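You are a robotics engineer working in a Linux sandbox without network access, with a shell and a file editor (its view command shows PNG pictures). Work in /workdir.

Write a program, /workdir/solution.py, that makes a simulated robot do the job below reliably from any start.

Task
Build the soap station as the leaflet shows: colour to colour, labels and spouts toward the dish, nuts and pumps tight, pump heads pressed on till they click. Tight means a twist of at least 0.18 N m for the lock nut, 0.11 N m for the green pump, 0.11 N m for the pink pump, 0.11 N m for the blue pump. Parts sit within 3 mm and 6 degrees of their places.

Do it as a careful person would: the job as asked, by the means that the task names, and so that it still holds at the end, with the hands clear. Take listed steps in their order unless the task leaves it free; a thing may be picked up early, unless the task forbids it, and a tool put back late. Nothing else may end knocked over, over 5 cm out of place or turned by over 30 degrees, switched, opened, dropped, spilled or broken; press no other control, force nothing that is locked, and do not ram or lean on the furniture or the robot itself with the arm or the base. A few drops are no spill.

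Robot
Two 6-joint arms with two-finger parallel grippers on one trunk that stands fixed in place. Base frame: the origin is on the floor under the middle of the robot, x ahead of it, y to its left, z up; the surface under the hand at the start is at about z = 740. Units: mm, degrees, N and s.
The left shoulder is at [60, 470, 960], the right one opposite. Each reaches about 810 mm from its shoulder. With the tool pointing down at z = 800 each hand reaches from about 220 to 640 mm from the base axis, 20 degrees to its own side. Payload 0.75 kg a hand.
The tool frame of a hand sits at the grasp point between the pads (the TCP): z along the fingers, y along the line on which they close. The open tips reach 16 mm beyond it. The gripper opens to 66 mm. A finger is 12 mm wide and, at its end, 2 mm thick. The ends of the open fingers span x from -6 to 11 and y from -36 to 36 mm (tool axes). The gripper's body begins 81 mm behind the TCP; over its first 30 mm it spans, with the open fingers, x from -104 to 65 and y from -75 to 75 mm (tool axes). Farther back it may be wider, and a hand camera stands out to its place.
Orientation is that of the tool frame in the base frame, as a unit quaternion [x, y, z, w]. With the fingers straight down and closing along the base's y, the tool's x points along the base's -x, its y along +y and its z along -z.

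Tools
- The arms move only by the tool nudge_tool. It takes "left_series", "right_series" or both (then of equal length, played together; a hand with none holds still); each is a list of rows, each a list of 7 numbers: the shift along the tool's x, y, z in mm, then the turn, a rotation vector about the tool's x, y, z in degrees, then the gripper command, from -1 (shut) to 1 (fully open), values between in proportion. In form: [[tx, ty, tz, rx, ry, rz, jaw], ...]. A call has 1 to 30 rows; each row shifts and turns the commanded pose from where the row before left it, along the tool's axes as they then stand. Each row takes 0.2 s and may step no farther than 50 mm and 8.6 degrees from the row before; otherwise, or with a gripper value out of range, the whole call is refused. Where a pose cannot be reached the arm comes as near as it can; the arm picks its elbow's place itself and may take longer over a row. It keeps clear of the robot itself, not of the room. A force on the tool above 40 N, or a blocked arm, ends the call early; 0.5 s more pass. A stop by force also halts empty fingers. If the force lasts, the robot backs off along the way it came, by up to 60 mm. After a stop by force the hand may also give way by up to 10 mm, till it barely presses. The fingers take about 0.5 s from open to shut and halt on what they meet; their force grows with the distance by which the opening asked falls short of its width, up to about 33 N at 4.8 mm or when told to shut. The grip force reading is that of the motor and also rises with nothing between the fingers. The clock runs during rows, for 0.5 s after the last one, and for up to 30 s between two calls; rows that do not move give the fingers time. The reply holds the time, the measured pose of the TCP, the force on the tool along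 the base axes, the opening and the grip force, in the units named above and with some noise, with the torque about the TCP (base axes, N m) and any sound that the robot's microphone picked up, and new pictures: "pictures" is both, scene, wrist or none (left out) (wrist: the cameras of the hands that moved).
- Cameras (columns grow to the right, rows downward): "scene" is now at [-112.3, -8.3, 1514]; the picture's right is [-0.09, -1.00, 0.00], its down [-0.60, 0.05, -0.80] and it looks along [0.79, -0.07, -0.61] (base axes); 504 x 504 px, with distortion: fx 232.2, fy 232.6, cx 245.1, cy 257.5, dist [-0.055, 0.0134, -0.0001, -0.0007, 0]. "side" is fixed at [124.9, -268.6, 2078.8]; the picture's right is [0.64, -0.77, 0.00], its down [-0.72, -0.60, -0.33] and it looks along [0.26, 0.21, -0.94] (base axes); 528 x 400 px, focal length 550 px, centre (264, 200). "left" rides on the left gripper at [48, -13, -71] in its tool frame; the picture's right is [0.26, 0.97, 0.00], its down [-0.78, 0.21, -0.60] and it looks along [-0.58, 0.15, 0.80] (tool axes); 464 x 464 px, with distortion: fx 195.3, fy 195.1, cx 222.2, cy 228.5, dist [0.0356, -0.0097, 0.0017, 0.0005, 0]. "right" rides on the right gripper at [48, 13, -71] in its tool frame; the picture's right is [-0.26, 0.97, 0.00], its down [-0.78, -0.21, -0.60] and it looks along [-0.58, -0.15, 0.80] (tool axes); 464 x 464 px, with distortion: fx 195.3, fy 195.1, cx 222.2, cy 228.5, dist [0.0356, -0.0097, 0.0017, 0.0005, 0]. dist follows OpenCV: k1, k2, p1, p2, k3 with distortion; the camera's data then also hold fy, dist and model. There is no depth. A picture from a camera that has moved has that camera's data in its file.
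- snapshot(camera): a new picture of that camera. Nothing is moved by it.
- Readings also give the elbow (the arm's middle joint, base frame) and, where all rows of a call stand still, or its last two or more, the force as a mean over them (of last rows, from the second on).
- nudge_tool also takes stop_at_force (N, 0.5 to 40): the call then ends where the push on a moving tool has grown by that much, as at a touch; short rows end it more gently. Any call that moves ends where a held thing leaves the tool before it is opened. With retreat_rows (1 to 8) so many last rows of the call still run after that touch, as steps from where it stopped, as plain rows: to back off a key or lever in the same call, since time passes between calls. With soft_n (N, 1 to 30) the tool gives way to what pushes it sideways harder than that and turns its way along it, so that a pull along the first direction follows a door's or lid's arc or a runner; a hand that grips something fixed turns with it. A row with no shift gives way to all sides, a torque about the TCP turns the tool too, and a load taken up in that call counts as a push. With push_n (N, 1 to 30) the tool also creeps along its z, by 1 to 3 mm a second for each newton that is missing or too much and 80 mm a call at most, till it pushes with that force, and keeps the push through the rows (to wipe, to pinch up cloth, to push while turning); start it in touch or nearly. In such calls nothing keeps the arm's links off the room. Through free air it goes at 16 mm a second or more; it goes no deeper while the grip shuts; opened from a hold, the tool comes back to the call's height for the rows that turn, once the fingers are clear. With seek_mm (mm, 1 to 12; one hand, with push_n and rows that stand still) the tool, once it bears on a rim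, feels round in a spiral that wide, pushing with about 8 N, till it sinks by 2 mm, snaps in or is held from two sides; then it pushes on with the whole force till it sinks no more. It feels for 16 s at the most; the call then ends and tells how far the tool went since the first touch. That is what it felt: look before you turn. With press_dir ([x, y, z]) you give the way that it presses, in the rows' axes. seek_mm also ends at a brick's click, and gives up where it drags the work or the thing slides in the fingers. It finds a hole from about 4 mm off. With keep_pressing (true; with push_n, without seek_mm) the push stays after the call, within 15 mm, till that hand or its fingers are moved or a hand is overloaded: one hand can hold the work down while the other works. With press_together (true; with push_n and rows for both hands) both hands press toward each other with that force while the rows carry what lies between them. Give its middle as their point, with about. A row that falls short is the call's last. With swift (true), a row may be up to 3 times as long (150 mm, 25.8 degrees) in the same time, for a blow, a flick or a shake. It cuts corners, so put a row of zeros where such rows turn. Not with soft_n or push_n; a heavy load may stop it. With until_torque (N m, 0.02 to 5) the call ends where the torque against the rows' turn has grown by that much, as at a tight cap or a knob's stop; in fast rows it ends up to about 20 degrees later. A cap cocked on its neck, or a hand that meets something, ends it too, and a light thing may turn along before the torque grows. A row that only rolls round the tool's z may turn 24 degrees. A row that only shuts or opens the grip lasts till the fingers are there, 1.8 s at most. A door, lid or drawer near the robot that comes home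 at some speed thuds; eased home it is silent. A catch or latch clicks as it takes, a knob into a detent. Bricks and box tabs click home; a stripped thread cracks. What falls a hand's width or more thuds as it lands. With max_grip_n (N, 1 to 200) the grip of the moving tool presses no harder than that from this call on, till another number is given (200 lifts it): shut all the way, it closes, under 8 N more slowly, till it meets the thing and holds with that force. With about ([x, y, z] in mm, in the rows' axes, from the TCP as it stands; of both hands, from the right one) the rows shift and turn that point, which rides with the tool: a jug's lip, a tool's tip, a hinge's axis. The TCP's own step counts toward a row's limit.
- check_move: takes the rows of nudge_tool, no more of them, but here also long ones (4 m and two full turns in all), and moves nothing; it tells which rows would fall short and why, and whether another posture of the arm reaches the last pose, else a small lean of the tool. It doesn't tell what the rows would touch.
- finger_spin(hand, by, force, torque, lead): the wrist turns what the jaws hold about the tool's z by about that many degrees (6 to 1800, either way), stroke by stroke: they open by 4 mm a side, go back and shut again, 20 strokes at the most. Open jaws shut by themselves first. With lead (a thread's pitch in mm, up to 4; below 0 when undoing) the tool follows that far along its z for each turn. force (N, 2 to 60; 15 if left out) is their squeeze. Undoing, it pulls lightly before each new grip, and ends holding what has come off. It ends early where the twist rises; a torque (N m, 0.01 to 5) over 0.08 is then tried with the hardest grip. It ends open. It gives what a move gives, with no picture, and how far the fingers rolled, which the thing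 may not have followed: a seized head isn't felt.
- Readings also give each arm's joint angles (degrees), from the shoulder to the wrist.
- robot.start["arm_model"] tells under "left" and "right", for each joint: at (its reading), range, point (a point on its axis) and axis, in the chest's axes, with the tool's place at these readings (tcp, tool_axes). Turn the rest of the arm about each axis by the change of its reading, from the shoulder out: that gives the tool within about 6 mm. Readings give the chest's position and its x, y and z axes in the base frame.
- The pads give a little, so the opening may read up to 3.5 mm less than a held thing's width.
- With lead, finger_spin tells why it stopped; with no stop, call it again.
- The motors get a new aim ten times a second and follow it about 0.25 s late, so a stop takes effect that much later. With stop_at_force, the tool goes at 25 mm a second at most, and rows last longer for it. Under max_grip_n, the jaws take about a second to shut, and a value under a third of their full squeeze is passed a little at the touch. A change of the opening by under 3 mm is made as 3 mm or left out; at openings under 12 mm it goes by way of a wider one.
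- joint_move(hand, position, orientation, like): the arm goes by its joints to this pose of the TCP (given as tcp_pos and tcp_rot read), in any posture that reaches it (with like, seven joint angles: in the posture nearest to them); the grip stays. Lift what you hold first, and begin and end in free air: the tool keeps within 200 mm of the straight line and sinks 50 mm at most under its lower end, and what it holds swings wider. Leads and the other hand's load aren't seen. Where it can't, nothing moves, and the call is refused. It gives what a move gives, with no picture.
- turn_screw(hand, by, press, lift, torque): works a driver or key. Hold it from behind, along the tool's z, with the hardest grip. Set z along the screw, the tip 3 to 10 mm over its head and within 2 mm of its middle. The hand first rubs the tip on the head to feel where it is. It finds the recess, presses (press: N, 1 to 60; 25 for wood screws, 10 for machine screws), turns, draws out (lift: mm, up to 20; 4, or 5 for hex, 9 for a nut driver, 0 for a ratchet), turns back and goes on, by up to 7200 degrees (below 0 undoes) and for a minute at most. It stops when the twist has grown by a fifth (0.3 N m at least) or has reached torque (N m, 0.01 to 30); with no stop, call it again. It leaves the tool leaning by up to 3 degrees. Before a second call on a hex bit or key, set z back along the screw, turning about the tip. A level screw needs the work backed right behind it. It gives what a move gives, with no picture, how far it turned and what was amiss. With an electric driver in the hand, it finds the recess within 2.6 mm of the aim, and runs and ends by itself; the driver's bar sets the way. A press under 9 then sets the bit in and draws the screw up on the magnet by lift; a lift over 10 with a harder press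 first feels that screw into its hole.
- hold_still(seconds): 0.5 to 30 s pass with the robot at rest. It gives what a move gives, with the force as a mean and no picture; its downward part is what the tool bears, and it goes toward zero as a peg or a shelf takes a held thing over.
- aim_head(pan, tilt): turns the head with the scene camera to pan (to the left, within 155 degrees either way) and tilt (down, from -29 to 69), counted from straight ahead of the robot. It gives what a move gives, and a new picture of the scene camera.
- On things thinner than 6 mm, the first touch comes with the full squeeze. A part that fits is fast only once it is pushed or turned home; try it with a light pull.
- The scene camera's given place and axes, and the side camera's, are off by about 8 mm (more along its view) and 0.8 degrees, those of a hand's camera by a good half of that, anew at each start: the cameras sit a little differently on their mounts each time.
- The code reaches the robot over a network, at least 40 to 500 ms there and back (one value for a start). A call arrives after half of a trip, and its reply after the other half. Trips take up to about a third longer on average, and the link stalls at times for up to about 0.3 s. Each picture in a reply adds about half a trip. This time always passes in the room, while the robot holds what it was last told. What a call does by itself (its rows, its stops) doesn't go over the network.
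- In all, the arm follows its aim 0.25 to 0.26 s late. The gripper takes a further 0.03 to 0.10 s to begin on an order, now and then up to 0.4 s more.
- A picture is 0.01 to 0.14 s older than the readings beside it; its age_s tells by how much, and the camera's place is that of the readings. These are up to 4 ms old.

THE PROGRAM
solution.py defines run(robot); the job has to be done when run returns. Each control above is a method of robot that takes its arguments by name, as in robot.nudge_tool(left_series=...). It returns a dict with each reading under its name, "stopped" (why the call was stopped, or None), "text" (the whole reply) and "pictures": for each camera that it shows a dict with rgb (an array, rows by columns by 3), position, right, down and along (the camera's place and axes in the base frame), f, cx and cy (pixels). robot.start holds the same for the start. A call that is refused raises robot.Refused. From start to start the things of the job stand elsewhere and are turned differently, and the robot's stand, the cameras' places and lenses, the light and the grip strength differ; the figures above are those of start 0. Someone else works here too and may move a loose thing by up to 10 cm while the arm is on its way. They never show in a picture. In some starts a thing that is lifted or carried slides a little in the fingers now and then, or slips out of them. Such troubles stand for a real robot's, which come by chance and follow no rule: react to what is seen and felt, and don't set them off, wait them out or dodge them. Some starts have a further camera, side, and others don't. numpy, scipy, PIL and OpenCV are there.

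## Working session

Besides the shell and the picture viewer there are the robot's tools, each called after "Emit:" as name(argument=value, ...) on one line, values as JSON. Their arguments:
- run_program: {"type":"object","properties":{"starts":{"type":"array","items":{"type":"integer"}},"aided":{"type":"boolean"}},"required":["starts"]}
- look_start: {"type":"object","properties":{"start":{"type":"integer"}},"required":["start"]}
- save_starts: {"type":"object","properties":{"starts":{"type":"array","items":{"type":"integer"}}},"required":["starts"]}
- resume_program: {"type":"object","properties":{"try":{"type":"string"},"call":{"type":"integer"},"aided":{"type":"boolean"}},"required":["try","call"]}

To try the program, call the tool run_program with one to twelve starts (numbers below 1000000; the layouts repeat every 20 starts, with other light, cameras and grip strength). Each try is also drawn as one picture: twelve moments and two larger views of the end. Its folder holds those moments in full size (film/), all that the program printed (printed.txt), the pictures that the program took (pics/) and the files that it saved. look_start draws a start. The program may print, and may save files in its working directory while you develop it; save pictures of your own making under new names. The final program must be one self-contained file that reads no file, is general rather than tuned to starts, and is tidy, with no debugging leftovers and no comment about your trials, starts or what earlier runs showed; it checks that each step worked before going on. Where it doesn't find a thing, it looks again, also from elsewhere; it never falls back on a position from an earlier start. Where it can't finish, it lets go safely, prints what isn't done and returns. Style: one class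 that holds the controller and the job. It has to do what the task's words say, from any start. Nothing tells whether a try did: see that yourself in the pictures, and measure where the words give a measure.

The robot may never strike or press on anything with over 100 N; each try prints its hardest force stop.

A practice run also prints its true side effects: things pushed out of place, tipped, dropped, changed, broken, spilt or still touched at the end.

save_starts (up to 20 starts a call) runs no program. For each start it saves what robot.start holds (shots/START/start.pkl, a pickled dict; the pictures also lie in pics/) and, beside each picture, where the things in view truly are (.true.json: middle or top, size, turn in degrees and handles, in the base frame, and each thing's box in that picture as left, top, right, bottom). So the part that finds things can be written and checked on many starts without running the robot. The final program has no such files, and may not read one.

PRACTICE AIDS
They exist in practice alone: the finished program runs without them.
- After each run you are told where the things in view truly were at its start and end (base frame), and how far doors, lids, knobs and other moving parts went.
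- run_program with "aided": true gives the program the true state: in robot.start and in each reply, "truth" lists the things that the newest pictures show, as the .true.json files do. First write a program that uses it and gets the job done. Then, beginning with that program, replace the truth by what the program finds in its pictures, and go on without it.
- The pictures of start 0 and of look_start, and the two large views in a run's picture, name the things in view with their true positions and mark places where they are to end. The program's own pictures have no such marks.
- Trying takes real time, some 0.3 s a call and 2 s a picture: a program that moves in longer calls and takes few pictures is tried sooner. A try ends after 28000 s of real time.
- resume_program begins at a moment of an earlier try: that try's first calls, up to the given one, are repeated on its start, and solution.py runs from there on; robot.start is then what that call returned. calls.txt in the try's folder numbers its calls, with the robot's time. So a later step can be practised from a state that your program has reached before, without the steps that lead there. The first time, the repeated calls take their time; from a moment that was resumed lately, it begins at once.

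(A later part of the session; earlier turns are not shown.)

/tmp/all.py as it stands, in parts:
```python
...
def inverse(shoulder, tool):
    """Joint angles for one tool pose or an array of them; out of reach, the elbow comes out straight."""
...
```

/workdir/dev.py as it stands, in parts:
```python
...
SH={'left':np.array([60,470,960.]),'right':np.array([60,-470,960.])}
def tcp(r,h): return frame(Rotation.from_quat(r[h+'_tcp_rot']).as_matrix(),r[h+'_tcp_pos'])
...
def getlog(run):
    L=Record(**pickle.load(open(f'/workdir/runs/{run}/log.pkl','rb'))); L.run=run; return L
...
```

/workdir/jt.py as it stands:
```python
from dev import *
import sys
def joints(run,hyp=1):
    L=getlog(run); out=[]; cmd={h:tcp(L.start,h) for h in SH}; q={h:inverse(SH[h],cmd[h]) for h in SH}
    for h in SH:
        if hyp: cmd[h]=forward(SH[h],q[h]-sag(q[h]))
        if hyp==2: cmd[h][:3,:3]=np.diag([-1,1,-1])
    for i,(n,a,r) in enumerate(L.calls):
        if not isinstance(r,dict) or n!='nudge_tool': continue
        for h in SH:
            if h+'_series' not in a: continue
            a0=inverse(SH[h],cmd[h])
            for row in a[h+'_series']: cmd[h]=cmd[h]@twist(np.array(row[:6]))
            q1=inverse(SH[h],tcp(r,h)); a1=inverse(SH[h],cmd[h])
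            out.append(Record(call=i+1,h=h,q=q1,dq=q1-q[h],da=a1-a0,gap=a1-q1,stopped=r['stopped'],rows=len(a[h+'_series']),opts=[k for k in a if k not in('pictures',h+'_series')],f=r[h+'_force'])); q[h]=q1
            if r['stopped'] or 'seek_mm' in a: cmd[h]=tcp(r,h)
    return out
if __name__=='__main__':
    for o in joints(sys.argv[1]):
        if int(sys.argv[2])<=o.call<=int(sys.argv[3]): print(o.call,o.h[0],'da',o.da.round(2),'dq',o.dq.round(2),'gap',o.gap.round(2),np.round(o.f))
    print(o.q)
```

```bash
cd /workdir && python tr.py 026_start150 26 | grep -v "=====" | cut -c1-130 | head -60; echo;  python tr.py 026_start153 130 | grep -v "=====" | cut -c1-130 | head -50
```

```text
26 plan dish 2 left 10
37 gripped dish 42.8 of 44 [0.7 -0.3 1.8 -0.4 0 0.1]
42 hover [0.3 0.1 8 0.3 0.2 0.1] >5.1 >2.6 >2.6 >2.3 >2.4
48 down [0.9 0 2.3 0.2 0.2 -0.1]
49 nudge_tool {'the left tool went since the first touch': [0.5, -1.9, -3.2]}
50 sought [2.7 0.4 -0.3 -2 1.7 -1.2]
51 down [2.6 0.3 1.8 -2.8 2 -1.2]
53 left [2.7 -0.5 -0.9 -2.9 0.3 -0.3]
53 truth drip dish [0.4 -34.4 12 0]
56 review dish 3 [1.1 -0.4 0.7 -0.7 -0.1 -0.1]
56 truth drip dish [0.4 -34.4 12 0]
56 plan grid 4.4 right 40
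65 gripped grid 34.8 of 36 [0.2 -0.2 0.8 0.2 0.3 -0.2]
71 hover [0.1 0.8 16.7 -0.3 0.2 -0.2] >12.9 >12.3 >11.9 >10.8
76 nudge_tool {'the right tool went since the first touch': [-2, -0.3, -0.9]}
77 sought [-3.5 -1.3 -0.3 0.7 3.2 -0.8]
78 down [-3.9 -1.1 -0.1 0.1 4 -0.4]
80 fit grid BAD share 0.27 n 37 off 1.1 [0.6 0.3 -0.2 0 0.3 -1.7]
80 left [-3.9 -1.1 -0.1 0.1 4 -0.4]
82 fit grid BAD share 0.53 n 63 off 3.4 [3.1 -1 1.4 0 -0.8 -2.1]
83 fit grid BAD share 0.51 n 66 off 2.6 [-2.1 -0.4 -1.7 0 0.4 1.9]
84 fit grid BAD share 0.44 n 59 off 1.7 [0.3 -1.6 0.4 0.2 -0.6 -1.1]
85 fit grid BAD share 0.50 n 49 off 1.6 [0.5 0.9 -0.1 0 -0.1 2.7]
86 fit grid BAD share 0.52 n 67 off 3.3 [2.2 2 0.9 0 -0.6 4]
91 locate grid share 0.18 n 81 [475.8 24.2 744.1 0 0.2 0.5]
96 locate grid share 0.18 n 37 [475.5 400.5 741.2 0.1 -0.1 99.4]
101 locate grid share 0.15 n 93 [422.1 -149.6 745.4 -0.1 0.6 0.8]
107 locate grid share 0.14 n 93 [194.7 18.7 744 0.2 -0.2 90.3]
112 locate grid share 0.37 n 133 [570.1 30.2 740.4 0.1 0 79.1]
117 locate grid share 0.18 n 122 [277.1 388.4 743.8 0.1 0 97.4]
127 locate grid share 0.36 n 127 [614.3 248.7 739.1 0 0 79.1]
132 locate grid share 0.38 n 151 [568.1 19.1 738.9 -0.4 0 78.9]
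132 TROUBLE the grid is not to be found
137 fit grid BAD share 0.39 n 57 off 3 [2.3 -2 0.9 0.2 -0.5 -1.5]
138 fit grid BAD share 0.58 n 59 off 2.4 [-0.9 -1 -0.7 0.7 -1.2 2.9]
139 fit grid BAD share 0.42 n 68 off 2.4 [2.3 -0.6 0.7 0.2 0.4 1.7]
140 fit grid BAD share 0.49 n 50 off 2.2 [1.5 0.6 1.5 -0.1 0 2.6]
141 fit grid BAD share 0.43 n 48 off 3.2 [2.5 -1.2 2.1 0 0.2 -2.3]
141 locate grid share 0.21 n 80 [448.4 196.2 745.4 -0.5 0.2 174.5]
146 locate grid share 0.10 n 47 [236.1 281.8 743.1 0 -0.1 162.8]
151 locate grid share 0.14 n 62 [278.2 403.8 747.1 0.1 -0.1 91.7]
157 locate grid share 0.09 n 46 [192.5 90.2 745.6 -0.1 0 91.4]
163 locate grid share 0.12 n 96 [239.3 129.7 746.2 0.1 -0.1 90.4]
168 locate grid share 0.42 n 118 [599.1 155.6 738 -0.1 -0.1 79]
173 locate grid share 0.23 n 68 [330 347.3 743.3 0 -0.4 83.8]
178 locate grid share 0.11 n 66 [275.3 -34.2 742.1 -0.3 0.3 80.3]
183 locate grid share 0.20 n 119 [477.6 423.2 743.6 0 0.2 90.3]
188 locate grid share 0.36 n 158 [575.3 54.9 744.6 -0.1 0.1 79.1]
188 TROUBLE the grid is not to be found
193 fit grid BAD share 0.40 n 60 off 2.6 [1.2 -0.6 0.7 -0.1 -0.5 -4.2]
194 fit grid BAD share 0.43 n 44 off 0.7 [0.3 0.3 0.5 0.2 0.2 0.5]
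195 fit grid BAD share 0.56 n 76 off 3.3 [2.4 2.1 1.7 0.1 0.6 3.2]
196 fit grid BAD share 0.53 n 52 off 1.9 [-1.1 -0.9 -0.4 0.4 -0.8 2.5]
197 fit grid BAD share 0.43 n 43 off 1.4 [0.1 -1.5 0.2 0.2 -0.2 -1.1]
197 locate grid share 0.17 n 69 [479.4 38.4 743.4 -0.3 0.5 162]
202 locate grid share 0.15 n 101 [191.6 189.2 742.7 -0.4 0.3 90.1]
207 locate grid share 0.21 n 74 [315.4 372.6 742.6 -0.1 0 142.7]
213 locate grid share 0.21 n 144 [259.9 -91.9 740.3 0.1 -0.3 90.6]
220 locate grid share 0.18 n 115 [278.4 228.2 745.2 0.4 -0.4 82.2]
225 locate grid share 0.35 n 118 [575 50.3 739.3 0.2 0.2 79.2]

135 locate green bottle share 0.80 n 296 [465.8 154.2 744.3 0.1 -0.1 -91]
135 label green bottle [2.8 -1 -0.7 -1]
135 truth green pump bottle [-168 101 4 0]
135 plan green bottle 0.1 left 0
138 fit green bottle BAD share 0.47 n 49 off 0.6 [0.1 0.1 0.1 0.1 0.1 -0.2]
146 gripped green bottle 20.4 of 22 [-0.5 0.1 -0.7 0 -0.2 -0.1]
154 hover [-0.2 0.5 23.6 -0.2 -0.1 0.2] >20.8 >17.2 >14.2 >10.6
159 down [-0.7 -0.4 -1.3 -0.3 -0.3 -0.4]
161 fit green bottle BAD share 0.40 n 32 off 1.3 [0.6 0.1 0.3 0.2 1.1 -0.3]
161 left [-0.7 -0.4 -1.3 -0.3 -0.3 -0.4]
163 confirm green bottle [-0.5 -0.5 0.1 0 0.2 0.2]
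163 truth green pump bottle [-57 35 12 1]
163 plan pink bottle 0.7 left 20
170 gripped pink bottle 20.5 of 22 [0.1 -0.5 -1.2 0.1 0.4 -0.1]
178 hover [0.2 0.3 22.4 0.2 0.1 0] >15.5 >12.1 >8.3
182 down [-0.1 -0.6 1.9 0.1 -1.4 0.4]
184 left [0.3 -0.7 2 0.2 -0.7 -0.5]
184 truth pink pump bottle [1 35 12 -1]
184 plan blue bottle 0.8 left 30
193 gripped blue bottle 20.4 of 22 [2 -2.1 2.3 0.2 0.2 0.1]
200 hover [0.8 -0.7 24 0 0.1 0.4] >18.8 >15.1 >12.1 >8.1
205 down [0.6 0.1 0.6 0.4 -0.2 0]
207 fit blue bottle BAD share 0.47 n 46 off 0.9 [-0.4 0.5 -0.1 -0.6 0.3 -0.3]
207 left [0.6 0.1 0.6 0.4 -0.2 0]
210 confirm blue bottle [0.7 0.5 0.2 0 0 -0.6]
210 truth blue pump bottle [57 35 12 -2]
213 fit blue bottle SLID share 0.94 n 32 off 1.9 [1.3 0.1 -1.7 -0.3 0.2 -4.9]
213 review green bottle 3 [-0.6 -0.4 0.4 0 0.3 0.1]
213 review pink bottle 3 [0.4 -0.4 0.7 -0.1 0.1 0]
213 review blue bottle 3 [1.6 0.3 -1.7 -0.3 0.3 -5.5]
215 confirm blue bottle [1.7 -0.3 0.2 -0.1 -0.3 -5.3]
215 truth blue pump bottle [57 35 12 -2]
215 plan blue bottle 0 right 0
218 fit blue bottle BAD share 0.47 n 42 off 0.9 [-0.3 0.3 0.2 0.3 0.2 0.3]
218 TROUBLE the blue bottle has moved
228 locate blue bottle share 0.79 n 269 [400.4 -71.7 752.1 0 0.1 -91.6]
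237 label blue bottle [0 -3.4 -2.3 0]
237 truth blue pump bottle [57 35 12 -2]
237 plan blue bottle 0 right 0
238 fit blue bottle BAD share 0.38 n 30 off 2.7 [-3.8 3.8 1.3 -0.2 -0.2 -0.7]
238 TROUBLE the blue bottle is not where it was
248 locate blue bottle share 0.57 n 189 [401.5 -71.7 747.4 -0.3 0.2 178.8]
248 label blue bottle [0 3 -0.9 -0.7]
248 truth blue pump bottle [57 35 12 -2]
248 plan blue bottle 0 right 0
257 gripped blue bottle 20.4 of 22 [1.4 1.5 5 0 0.3 -0.1]
263 hover [0.9 0.3 20.4 -0.1 -0.2 -0.1] >17.6 >17.2 >16.6 >16.6
268 nudge_tool {'the right tool went since the first touch': [-1.8, -5.5, 0.4]}
269 sought [12.8 2.4 16.8 0.3 1.7 0.3]
275 hover [-1 -1.1 23.6 -0.2 0.2 0] >20.1 >16.3 >16.2 >16.1 >16.2
```

```bash
cd /workdir && python - <<'E'
from dev import *
L=getlog('026_start144')
print(L.calls[68][1]); t=L.calls[68][2]['text']; print([l for l in t.split('\n') if not l.startswith(('left','chest','head','right_j','right_e','truth'))][:14])
L=getlog('026_start148')
for c in list(range(37,44))+list(range(169,175)):
    n,a,r=L.calls[c-1]; h='left'
    print(c,len(a.get(h+'_series',[])),inverse(SH[h],tcp(r,h)).round(1),r[h+'_tcp_pos'],r[h+'_force'],r[h+'_grip_width'],r[h+'_grip_force'],r.get('heard'))
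E
python jt.py 026_start144 64 74; python jt.py 026_start150 72 80
```

```text
{'right_series': [[1.1368683772161603e-13, 0.0, 5.684341886080802e-14, -1.0632769681675779e-17, 2.037867108368495e-16, -4.662606630534665e-17, -1.0], [-5.684341886080802e-14, 0.0, 0.0, -1.0632769681675779e-17, 2.037867108368495e-16, -4.662606630534665e-17, -1.0]], 'pictures': 'none', 'push_n': 5, 'seek_mm': 4, 'press_dir': [0.5043016374962688, -0.004615998387306723, 0.8635152291520234]}
['time_s: 237.8', 'right_tcp_pos: [325.7, 119.5, 774.1]', 'right_tcp_rot: [0.692, -0.668, -0.199, -0.189]', 'right_force: [-4.1, -11.4, 12.6]', 'right_mean force: [0.51, 2.27, 8.09]', 'right_ft_torque: [0.3, 0.16, 0.23]', 'right_grip_width: 43.0', 'right_grip_force: 26.9', "right joints allow a turn about the tool's z of: [220.0, -120.0]", 'the right tool went since the first touch: [-1.3, -1.4, -4.3]']
37 2 [-45.4  75.2  31.9  29.4  68.4 -87.9] [550.0, 103.2, 774.0] [-10.8, 12.0, 3.8] 11.5 33.2 None
38 6 [-45.4  74.9  32.1  28.8  69.2 -87.3] [546.8, 104.4, 774.6] [18.1, -16.5, -14.2] 11.5 33.1 None
39 5 [-45.4  74.3  33.1  28.6  69.3 -87.1] [544.4, 106.1, 775.9] [20.2, -19.7, -15.4] 11.5 32.7 None
40 30 [-37.5  47.5  86.2   5.5  15.8  -8.2] [494.8, 143.1, 787.8] [-5.5, 6.6, -4.2] 13.0 32.6 None
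41 23 [-33.5  48.3  81.8 -25.7  20.7  41.5] [509.8, 135.3, 800.9] [0.5, -1.3, -0.4] 0.0 26.0 None
42 4 [-33.6  48.   81.8 -26.4  20.5  42.3] [510.8, 133.6, 804.8] [3.2, -2.4, -5.2] 0.0 26.2 None
43 8 [-33.8  41.3  80.  -21.1  26.9  36. ] [512.4, 127.6, 868.8] [3.1, -3.3, -5.1] 0.0 25.7 None
169 2 [-33.5  67.2  44.5 -21.1  56.4  66.1] [532.0, 85.4, 782.6] [9.7, -6.1, -1.2] 59.8 32.5 None
170 6 [-33.6  66.9  44.8 -20.6  56.9  66. ] [530.0, 86.9, 782.8] [21.4, -14.0, -9.9] 59.8 32.5 None
171 5 [-33.6  66.8  44.8 -20.4  58.   66.2] [527.1, 88.7, 783.1] [9.1, -6.4, -10.7] 59.8 32.9 None
172 30 [-43.6  56.6  61.3  16.4  46.2 -52.8] [506.2, 100.7, 801.0] [3.0, -2.3, 0.3] 0.0 18.0 None
173 4 [-43.6  56.2  60.9  16.   46.8 -52.8] [506.7, 99.5, 806.3] [1.5, -1.2, -5.0] 0.0 17.2 None
174 8 [-43.5  50.7  58.4  14.3  53.1 -50.2] [509.7, 97.1, 870.3] [0.7, -1.2, -5.7] 0.0 18.2 None
64 r da [ 0.    0.   -0.    0.22 -0.52 -0.2 ] dq [-0.01  0.03  0.04  0.12 -0.35  0.11] gap [-0.25 -1.11 -0.43  0.29 -0.11 -0.3 ] [1. 3. 2.]
65 r da [ 0.    0.39 -0.    0.22 -0.4  -0.34] dq [ 0.    0.16 -0.14 -0.05 -0.16  0.17] gap [-0.26 -0.88 -0.29  0.55 -0.35 -0.81] [-1. -2.  4.]
66 r da [ 0.    0.14 -0.   -0.05  0.07  0.05] dq [-0.05  0.09  0.05  0.22  0.07 -0.69] gap [-0.21 -0.84 -0.34  0.29 -0.35 -0.07] [-5. -6.  5.]
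67 r da [ 0.    0.13 -0.    0.3  -0.15 -0.26] dq [-0.03 -0.    0.08  0.19 -0.18 -0.18] gap [-0.17 -0.71 -0.42  0.4  -0.33 -0.15] [-2. -5.  6.]
68 r da [-0.   -0.01  0.    0.18 -0.07 -0.15] dq [-0.    0.14 -0.27 -0.06  0.34  0.19] gap [-0.17 -0.87 -0.15  0.64 -0.75 -0.49] [-5. -8.  6.]
69 r da [ 0.  0.  0.  0. -0. -0.] dq [-0.39 -1.14  4.75  5.29 -5.46 -6.64] gap [ 0.22  0.27 -4.9  -4.65  4.71  6.15] [ -4. -11.  13.]
70 r da [-0.24 -1.98  3.91  6.05 -4.14 -7.4 ] dq [-0.36 -0.8   2.92  5.23 -3.47 -5.55] gap [ 0.11 -1.18  0.98  0.82 -0.67 -1.84] [ 7. 10.  6.]
71 r da [-0.02 -1.7   0.53  5.82 -2.73 -6.54] dq [-0.35 -0.28  1.79  5.51 -2.5  -6.9 ] gap [ 0.43 -2.6  -0.28  1.12 -0.9  -1.48] [ 8.  6. -2.]
72 r da [ 0.  0. -0. -0. -0.  0.] dq [ 0.68 -0.03  0.03  0.55 -0.36 -0.96] gap [-0.24 -2.57 -0.31  0.57 -0.54 -0.52] [ 6.  8. -3.]
73 r da [-0.08 -4.85  4.63  3.4   0.34 -4.05] dq [-0.31 -4.14  4.44  2.72  0.56 -3.78] gap [-0.01 -3.28 -0.12  1.24 -0.76 -0.79] [ 1. -0. -5.]
74 r da [-71.63 -68.76  50.79 -41.04  50.01  55.31] dq [-68.77 -70.85  49.64 -41.02  50.13  56.2 ] gap [-2.87 -1.19  1.03  1.22 -0.88 -1.68] [ 6. -0.  2.]
[ -8.77  -9.81 105.9   -1.33  85.79  -8.31]
72 r da [ 0.    0.32 -0.    0.33 -0.05 -0.4 ] dq [-0.04  0.37 -0.23 -0.05  0.56 -0.16] gap [-0.18 -0.86 -0.84  0.5  -0.46 -0.5 ] [-6. -9.  3.]
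73 r da [ 0.    0.48 -0.    0.34 -0.02 -0.29] dq [ 0.04  0.11  0.14  0.43 -0.78 -0.24] gap [-0.22 -0.49 -0.98  0.41  0.3  -0.56] [-1. -2.  5.]
74 r da [ 0.    0.01 -0.   -0.02 -0.27 -0.07] dq [-0.05  0.1  -0.18  0.28  0.39 -0.41] gap [-0.17 -0.57 -0.8   0.12 -0.36 -0.21] [ -7. -11.   5.]
75 r da [ 0.    0.11 -0.    0.11  0.23 -0.02] dq [-0.03  0.31 -0.44  0.19  0.38 -0.22] gap [-0.15 -0.77 -0.36  0.04 -0.52 -0.02] [0. 1. 3.]
76 r da [ 0. -0.  0.  0. -0. -0.] dq [ 0.46  0.46  2.36  3.08 -4.7  -2.84] gap [-0.61 -1.23 -2.72 -3.05  4.19  2.82] [ -5. -11.  11.]
77 r da [ 0.58 -0.27  1.77  4.16 -3.92 -3.88] dq [ 0.1  -0.16  1.26  3.71 -2.52 -3.8 ] gap [ 0.47 -0.1   0.51  0.45 -1.4  -0.09] [-1. -9. 17.]
78 r da [ 0.01 -0.83  0.31  3.75  0.34 -4.13] dq [-0.35 -0.    0.39  4.04 -0.12 -4.08] gap [ 0.83 -0.93  0.43  0.16 -0.95 -0.14] [-1. -9. 10.]
79 r da [ 0.  0. -0.  0.  0.  0.] dq [ 0.58  0.15  0.07  0.08 -0.35 -0.16] gap [ 0.26 -1.07  0.37  0.08 -0.6   0.03] [ 2. -0.  4.]
80 r da [ 0.02 -4.81  1.97 -1.85 -0.11  2.51] dq [ 0.33 -2.99  2.6  -1.71  0.04  2.37] gap [-0.05 -2.89 -0.26 -0.06 -0.74  0.16] [ 3.  3. -5.]
[-11.77  -7.31 104.24   3.28  84.89 -10.86]
```

```bash
cd /workdir && python jt.py 026_start144 41 50 | cut -c1-170; python jt.py 026_start157 105 112 | cut -c1-170;  python - <<'E'
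from dev import *
L=getlog('026_start157')
print([t for t in L.start['truth'] if 'stand' in t['name'] and 'tray' not in t['name']])
for c in (611,627,644):
    print(c,[{k:t[k] for k in ('centre','size','foot_top_z','yaw') if k in t} for t in L.calls[c-1][2]['truth'] if t['name']=='green pump head'])
L=getlog('026_start140')
for c in (781,783,793):
    print(c,[t for t in L.calls[c-1][2]['truth'] if t['name']=='green pump head'])
E
```

```text
41 l da [ 0.   -0.    0.   -0.27  0.42  0.59] dq [-0.1  -0.06  0.16  0.04  0.41  0.02] gap [-0.09 -1.67  0.   -0.05 -0.35  0.28] [ 4. -4. -5.]
42 l da [ 0.    1.59 -0.01  0.   -0.37 -0.57] dq [-0.06  0.27  0.03 -0.02 -0.37 -0.22] gap [-0.03 -0.35 -0.04 -0.03 -0.35 -0.07] [ 0. -0.  3.]
43 l da [0. 0. 0. 0. 0. 0.] dq [-0.01 -0.05  0.11  0.01 -0.32 -0.05] gap [-0.02 -0.31 -0.16 -0.03 -0.03 -0.02] [ 2. -0.  5.]
44 l da [-0.   -3.2  -0.63 -0.32  1.67  0.94] dq [ 0.04 -0.21 -0.04 -0.52  1.68  1.01] gap [-0.06 -3.3  -0.75  0.17 -0.04 -0.1 ] [  7.  -6. -18.]
45 l da [-0.   -0.43 -0.03 -0.21  0.9   0.37] dq [-0.08 -0.11 -0.07  0.12  1.17 -0.15] gap [ 0.02 -3.62 -0.71 -0.17 -0.31  0.43] [  8.  -7. -21.]
46 l da [  1.52   1.42  -0.52 -22.39  -4.87 128.11] dq [  1.68  -0.71   0.02 -21.97  -4.82 128.27] gap [-0.14 -1.49 -1.25 -0.59 -0.36  0.27] [-7.  5. -8.]
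47 l da [-0.24  0.28 -0.56 -0.44  0.76  3.72] dq [-0.12 -0.02  0.   -0.58  0.19  3.81] gap [-0.26 -1.19 -1.81 -0.45  0.21  0.17] [-9.  8. -8.]
48 l da [-0.01  1.72 -0.5  -0.   -0.89 -0.45] dq [-0.06  1.71 -1.28 -0.05 -0.45 -0.29] gap [-0.21 -1.18 -1.03 -0.4  -0.23  0.01] [-3.  4. -6.]
49 l da [-0.  0. -0.  0. -0. -0.] dq [ 0.01 -0.02 -0.36 -0.52 -0.02  0.08] gap [-0.22 -1.16 -0.67  0.12 -0.21 -0.08] [-4.  4. -1.]
50 l da [ 0.04 -9.15 -2.85  1.22  9.7  -2.44] dq [-0.04 -8.53 -2.81  1.14  9.72 -1.88] gap [-0.14 -1.78 -0.71  0.19 -0.23 -0.63] [ 1. -0. -5.]
[ -8.77  -9.81 105.9   -1.33  85.79  -8.31]
105 l da [ 0.   -0.    0.    0.48 -0.03 -0.75] dq [ 0.07 -0.13  0.17  0.31  0.01 -0.17] gap [ 0.33 -2.18 -0.55 -0.35 -0.05 -0.16] [ 7. -5. -6.]
106 l da [-0.  0. -0.  0.  0. -0.] dq [ 0.02 -0.1   0.24 -0.24 -0.18  0.22] gap [ 0.31 -2.08 -0.79 -0.12  0.13 -0.39] [ 14. -13.  -0.]
107 l da [ 0.01 -1.65  0.44  0.3   1.31 -0.61] dq [-0.01 -0.5   0.63  0.83  0.68 -0.75] gap [ 0.33 -3.23 -0.99 -0.65  0.76 -0.24] [ 8. -8. -8.]
108 l da [ 0.01 -0.63 -0.    0.41  0.61 -0.49] dq [ 0.07 -0.17  0.11  0.2   0.53 -0.08] gap [ 0.26 -3.69 -1.1  -0.44  0.84 -0.65] [ 16. -14. -10.]
109 l da [ -20.79  -13.9    30.18   67.21  -10.09 -150.94] dq [ -20.65  -16.21   30.63   66.58   -9.78 -150.95] gap [ 0.12 -1.37 -1.55  0.2   0.53 -0.64] [-4.  9. -5.]
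110 l da [ 0.65  1.69  0.2   0.47 -1.   -1.6 ] dq [-0.24  0.82 -0.17  1.25 -0.6  -2.03] gap [ 1.01 -0.5  -1.18 -0.59  0.14 -0.21] [-6.  5.  5.]
111 l da [-0.  0.  0.  0.  0.  0.] dq [ 0.86  0.03 -0.07 -0.37  0.02 -0.05] gap [ 0.16 -0.53 -1.12 -0.22  0.12 -0.16] [-4.  8.  3.]
112 l da [  0.5  -10.18  -1.47  -4.87   7.46   7.54] dq [ 0.41 -8.84 -1.06 -4.69  7.15  6.55] gap [ 0.25 -1.87 -1.53 -0.39  0.43  0.84] [-1.  0. -6.]
[-12.01  -7.46 103.7    5.32  85.31 -11.02]
[{'name': 'soap station stand', 'centre': [561.0, 53.0, 800.0], 'size': [240.0, 130.0, 119.0], 'yaw': 73.0, 'tilt': 0, 'foot_top_z': [740.0, 859.0]}]
611 [{'centre': [414.0, 29.0, 892.0], 'size': [23.0, 66.0, 18.0], 'foot_top_z': [880.0, 904.0], 'yaw': 91.0}]
627 [{'centre': [414.0, 29.0, 888.0], 'size': [23.0, 66.0, 18.0], 'foot_top_z': [876.0, 901.0], 'yaw': 88.0}]
644 [{'centre': [414.0, 29.0, 887.0], 'size': [23.0, 66.0, 18.0], 'foot_top_z': [875.0, 900.0], 'yaw': 88.0}]
781 [{'name': 'green pump head', 'centre': [414.0, -50.0, 885.0], 'size': [23.0, 66.0, 18.0], 'yaw': 87.0, 'tilt': 6, 'foot_top_z': [873.0, 898.0]}]
783 [{'name': 'green pump head', 'centre': [414.0, -50.0, 885.0], 'size': [23.0, 66.0, 18.0], 'yaw': 87.0, 'tilt': 6, 'foot_top_z': [873.0, 898.0]}]
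793 [{'name': 'green pump head', 'centre': [413.0, -49.0, 886.0], 'size': [23.0, 66.0, 18.0], 'yaw': 88.0, 'tilt': 1, 'foot_top_z': [876.0, 895.0]}]
```

```bash
cd /workdir && ls && wc -l src/*
```

```text
a1.py
a2.py
a3.py
a4.py
a5.py
build.py
cal.pkl
dev.py
dev_tail.py
ed.py
fake.py
fits.pkl
full.py
jf.py
jt.py
kin.py
m1.py
pics
runs
shots
solution.py
src
src_025
start0
sv.py
t1.py
t10.py
t11.py
t12.py
t13.py
t14.py
t15.py
t16.py
t17.py
t18.py
t19.py
t2.py
t20.py
t21.py
t22.py
t23.py
t24.py
t25.py
t26.py
t27.py
t28.py
t29.py
t3.py
t30.py
t31.py
t32.py
t33.py
t34.py
t35.py
t4.py
t5.py
t6.py
t7.py
t8.py
t9.py
tools.py
tr.py
tr.sh
v
x1.py
x10.py
x2.py
x3.py
x4.py
x5.py
x6.py
x7.py
x8.py
x9.py
   122 src/a_geom.py
   282 src/b_vision.py
    75 src/b_xsearch.py
   129 src/c_things.py
   137 src/d_arm.py
   329 src/e_core.py
   186 src/f_handle.py
   131 src/g_fasten.py
   170 src/g_stand.py
   180 src/g_survey.py
   242 src/h_job.py
     2 src/z_run.py
  1985 total
```

```bash
cd /workdir && cat src/a_geom.py src/d_arm.py
```

```text
import functools
import itertools
from types import SimpleNamespace as Record

import cv2
import numpy as np
from scipy.spatial import ConvexHull
from scipy.spatial.transform import Rotation

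# ---------------------------------------------------------------- geometry (mm, degrees)

X, Y, Z = np.eye(3)
ORIGIN = np.zeros(3)
RAD = np.pi / 180
inv = np.linalg.inv
norm = np.linalg.norm


def unit(v):
    v = np.asarray(v, float)
    return v / (norm(v, axis=-1, keepdims=True) + 1e-12)


def wrap(angle, period=360):
    return (angle + period / 2) % period - period / 2


def frame(rotation=np.eye(3), position=(0, 0, 0)):
    pose = np.eye(4)
    pose[:3, :3], pose[:3, 3] = rotation, position
    return pose


def shift(x=0, y=0, z=0):
    return frame(position=(x, y, z))


def turn(axis, angle=1):
    return frame(cv2.Rodrigues(np.asarray(axis, float) * (angle * RAD))[0])


def twist(v):
    """The small motion [shift, rotation vector] as a pose."""
    return shift(*v[:3]) @ turn(v[3:])


def untwist(pose):
    return np.r_[pose[:3, 3], Rotation.from_matrix(pose[:3, :3]).as_rotvec(degrees=True)]


def upright(x, y, z, yaw=0):
    return shift(x, y, z) @ turn(Z, yaw)


def yaw_of(pose):
    return np.arctan2(pose[1, 0] - pose[0, 1], pose[0, 0] + pose[1, 1]) / RAD


def bearing(v):
    return np.arctan2(v[1], v[0]) / RAD


def heading(angle):
    return np.array([np.cos(angle * RAD), np.sin(angle * RAD), 0])


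def angle_between(a, b):
    return np.arccos(np.clip(unit(a) @ unit(b), -1, 1)) / RAD


def place(pose, points):
    return np.asarray(points, float) @ pose[:3, :3].T + pose[:3, 3]


def adjoint(pose):
    """Carries a small motion from a frame's own axes to those that the frame is given in."""
    a = np.zeros((6, 6))
    a[:3, :3] = a[3:, 3:] = pose[:3, :3]
    a[:3, 3:] = np.cross(pose[:3, 3], pose[:3, :3].T).T * RAD
    return a


def spread(sigmas, pose=np.eye(4)):
    """Covariance of small motions with these deviations along and about the axes of pose."""
    a = adjoint(pose) * np.asarray(sigmas, float)
    return a @ a.T


# ---------------------------------------------------------------- the arms' kinematics

UPPER_ARM, FOREARM, HAND = 305.9, 300.0, 199.75
AXES = (2, 1, 1, 2, 1, 2)


def links(shoulder, q):
    """The frames after each of the six joints, and that of the tool."""
    steps = (turn(Z, q[0]), turn(Y, q[1]), shift(z=UPPER_ARM) @ turn(Y, q[2]),
             shift(z=FOREARM) @ turn(Z, q[3]), turn(Y, q[4]), turn(Z, q[5]), shift(z=HAND))
    return list(itertools.accumulate(steps, np.matmul, initial=shift(*shoulder)))[1:]


def forward(shoulder, q):
    return links(shoulder, q)[-1]


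def jacobian(shoulder, q):
    """The small motions of the tool, in the base frame, that a degree of each joint makes."""
    return np.array([adjoint(link)[:, 3 + axis] for link, axis in zip(links(shoulder, q), AXES)]).T


def inverse(shoulder, tool):
    """Joint angles for one tool pose or an array of them; out of reach, the elbow comes out straight."""
    x, y, z = np.moveaxis(tool[..., :3, 3] - tool[..., :3, 2] * HAND - shoulder, -1, 0)
    bend = np.arccos(np.clip((x * x + y * y + z * z - UPPER_ARM ** 2 - FOREARM ** 2) / (2 * UPPER_ARM * FOREARM), -1, 1))
    lean = np.arctan2(np.hypot(x, y), z) - np.arctan2(FOREARM * np.sin(bend), UPPER_ARM + FOREARM * np.cos(bend))
    yaw = np.arctan2(y, x)
    (cy, sy), (cp, sp) = ((np.cos(a)[..., None], np.sin(a)[..., None]) for a in (yaw, lean + bend))
    u, v, w = np.moveaxis(tool[..., :3, :3], -2, 0)
    u, v = cy * u + sy * v, cy * v - sy * u
    u, w = cp * u - sp * w, cp * w + sp * u
    return np.stack([yaw, lean, bend, np.arctan2(v[..., 2], u[..., 2]),
                     np.arccos(np.clip(w[..., 2], -1, 1)), np.arctan2(w[..., 1], -w[..., 0])], -1) / RAD
# ---------------------------------------------------------------- what an arm can do

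JOINT_LOW, JOINT_HIGH = np.array([-120, -30, 18, -100, 12, -168]), np.array([120, 78, 150, 100, 122, 168])
STIFFNESS = np.array([43, 265, 227, 10.4, 37, 10.4]) * 1000 * RAD * RAD  # N mm of work per square degree
ARM_ERRORS = (0.6, 0.4, 0.4, 2.2, 2.2, 2.2, 4.5, 4.5, 7, 0.5, 0.5, 0.5, 5, 5, 6, 0.3, 0.3, 0.3)  # joints, camera, shoulder
STROKE, UPRIGHT, DETOUR = 290.0, np.eye(4), 8.0
FINGERS = {side: finger_model(side) for side in (-1, 1)}
PALM = shape([np.zeros((0, 21))], [box((-28, 28), (-78, 78), (-110, -64)), box((-108, -20), (-29, 29), (-138, -79)),
                                   box((20, 68), (-29, 29), (-94, -58)), box((-38, 38), (-38, 38), (-225, -105))])
PLINTH = np.array([(190, y, z) for y in range(-600, 600, 5) for z in (810, 835)])  # the front edge of the robot's own stand
FOREARM_BODY = shape([np.zeros((0, 21))], [cylinder(0, 0, (-FOREARM, 30), 42)])


def sag(q):
    """How far the joints come to rest beyond their aims under the arm's weight."""
    return np.array([0, 0.45 + 1.2 * np.sin(q[1] * RAD), 0.55, 0, 0, 0])


def friction(q):
    """How far an aim has to lead before its joint moves."""
    return np.array([0.26, 0.4 + 0.5 * np.sin(q[1] * RAD), 0.42, 0.1, 0.13, 0.25])


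def effort(q):
    """How awkward a posture is; infinite beyond the joints' limits."""
    room = np.minimum(q - JOINT_LOW, JOINT_HIGH - q)
    cost = (np.maximum(1 - room / (10, 10, 27, 60, 25, 30), 0) ** 2) @ (1, 1, 6, 2, 2, 2) + np.abs(q[..., 5]) / 300
    return np.where(room.min(-1) < 0, np.inf, cost + np.maximum(30 - q[..., 2], 0) ** 2 / 12)


def pointing(point, yaw, tilt=0.0, lean=0.0):
    """The tool at a point, fingers down, its camera looking toward yaw, its fingers tilted that way too."""
    return upright(*point, yaw) @ turn(X, lean) @ turn(Y, 180 - tilt)


def pinch(point, yaw, tilt=0.0):
    """The tool's pose for holding with the ends of the pads, the fingertips reaching down to a point."""
    rise = 6 * abs(np.cos(tilt * RAD)) + 9.8 * max(np.sin(tilt * RAD), 0)
    return pointing(point + rise * Z, yaw, tilt) @ shift(z=6 - TIP)


def withdrawn(tool, height):
    """A tool pose moved back from a grip: upward, as nearly as the plane between the fingers allows."""
    return shift(*height * unit(Z - tool[:3, 1] * tool[2, 1])) @ tool


def fingers_at(width):
    return [(model, shift(y=side * width / 2)) for side, model in FINGERS.items()]


def hand_at(tool, width):
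    return [(model, tool @ pose) for model, pose in fingers_at(width)] + [(PALM, tool)]


def eased(steps):
    """The shares of a way after each row, with a gentle start and end."""
    sizes = np.r_[0.4, np.ones(max(int(np.ceil(steps - 0.8)), 0)), 0.4] if steps > 0.4 else np.ones(1)
    return np.cumsum(sizes) / sizes.sum()


def gap_to(points, bodies, limit):
    """The least distance, up to limit, between points and bodies, given as (model, pose)."""
    for model, pose in bodies:
        ends = place(pose, model.corners)
        near = points[points[:, 2] > ends[:, 2].min() - limit]
        near = near[((near > ends.min(0) - limit) & (near < ends.max(0) + limit)).all(1)]
        if len(near):
            limit = min(limit, distances(model.planes, place(inv(pose), near)).min())
        if limit < -5:
            break
    return limit


def crowding(tool, width, points, least=0.0):
    """How near the hand comes to these points on its way down to a tool pose; infinite if nearer than least."""
    gap = gap_to(points, [body for z in (0, 15, 40, 70) for body in hand_at(withdrawn(tool, z), width + 8)], 6)
    return np.inf if gap < least else 3 * (1 - gap / 6) ** 2


def apart(first, second):
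    """How far the stand's feet lie apart at two of its poses."""
    return norm((place(first, STAND_FEET) - place(second, STAND_FEET))[:, :2], axis=1).max()


def grips(width, low, yaws, at=(0, 0), tilts=range(-40, 51, 10), cost=0.0):
    """Ways to hold a thing, in its frame: across this width, with the fingertips low mm above its foot."""
    return [Record(pose=pinch(np.array([*at, low]), yaw, tilt), width=width, tilt=tilt, cost=cost) for yaw in yaws for tilt in tilts]


def long_grips(width, low):
    return [grip for x in (0, -30, 30) for grip in grips(width, low, LENGTHWISE, (x, 0), cost=abs(x) / 30)]


def handling(lift, entry, ways, poses=(UPRIGHT,), rest=0.0, twist=0.0, travel=0.0, makeshifts=()):
    """lift: the rise that frees a thing; entry and rest: how far above its seat it meets its opening and comes to lie;
    poses: how it may stand or lie on a floor; twist and travel: what its thread takes;
    makeshifts: grips that serve only to move it to a better place."""
    return Record(lift=lift, entry=entry, rest=rest, twist=twist, travel=travel, grips=ways, poses=poses, makeshifts=makeshifts)


def lying(radius):
    return shift(z=radius) @ turn(Y, 90)


ROUND, LENGTHWISE, ANY_TILT = range(0, 360, 15), (0, 180), range(-120, 121, 10)
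KINDS = {
    'dish': handling(30, 6, long_grips(44, 7.5)),
    'grid': handling(30, 11.8, long_grips(36, 12.5)),
    'bottle': handling(35, 20, grips(22, 88, ROUND, tilts=ANY_TILT), [UPRIGHT, lying(21.85)]),
    'bar': handling(40, 27.5, long_grips(37.8, 0), [UPRIGHT, shift(z=12)]),
    'nut': handling(30, 14, grips(24.6, 3, ROUND, tilts=ANY_TILT), [UPRIGHT, lying(12.3)], rest=7.7, twist=0.18, travel=2200),
    'pump': handling(95, 15.3, grips(30, 3, ROUND, tilts=ANY_TILT), [shift(z=74), lying(15)], rest=6, twist=0.11, travel=720,
                     makeshifts=grips(7.5, 23, ROUND, tilts=(70, 80, 90, -70, -80, -90), cost=2)),
    'head': handling(30, 11, grips(22.8, 3, (-120, -105, -90, -75, -60))
                     + grips(22.8, 3, (60, 75, 90, 105, 120), cost=0.5), rest=5.5),
}


def kind_of(name):
    return None if name.endswith('tray') else next((KINDS[word] for word in name.split() if word in KINDS), None)


def leaflet_steps(pockets, pumps):
    """The leaflet's panels, each a list of steps, with seats in the stand's frame; hosts are what a thing goes onto.

    pockets tells where each colour goes, pumps in which order the pumps are taken.
    """
    def step(action, name, x, y, z, *hosts):
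        return Record(action=action, name=name, seat=shift(x, y, z), hosts=hosts, costs=None, stuck=False, tries=0, checked=False)

    return [[step('put', 'dish', 0, -34, 12)],
            [step('put', 'grid', 0, -34, 16, 'dish')],
            [step('put', colour + ' bottle', x, ROW, 12) for colour, x in pockets.items()],
            [step('put', 'bar', 0, ROW, 97, *(colour + ' bottle' for colour in pockets))],
            [step(action, f'nut {k + 1}', x, ROW, BAR_TOP) for action in ('put', 'screw') for k, x in enumerate(POSTS)],
            [step(action, colour + ' pump', pockets[colour], ROW, 109, colour + ' bottle') for colour in pumps for action in ('put', 'screw')],
            [step(action, colour + ' head', x, ROW, 136, colour + ' pump') for colour, x in pockets.items() for action in ('put', 'press')]]
```

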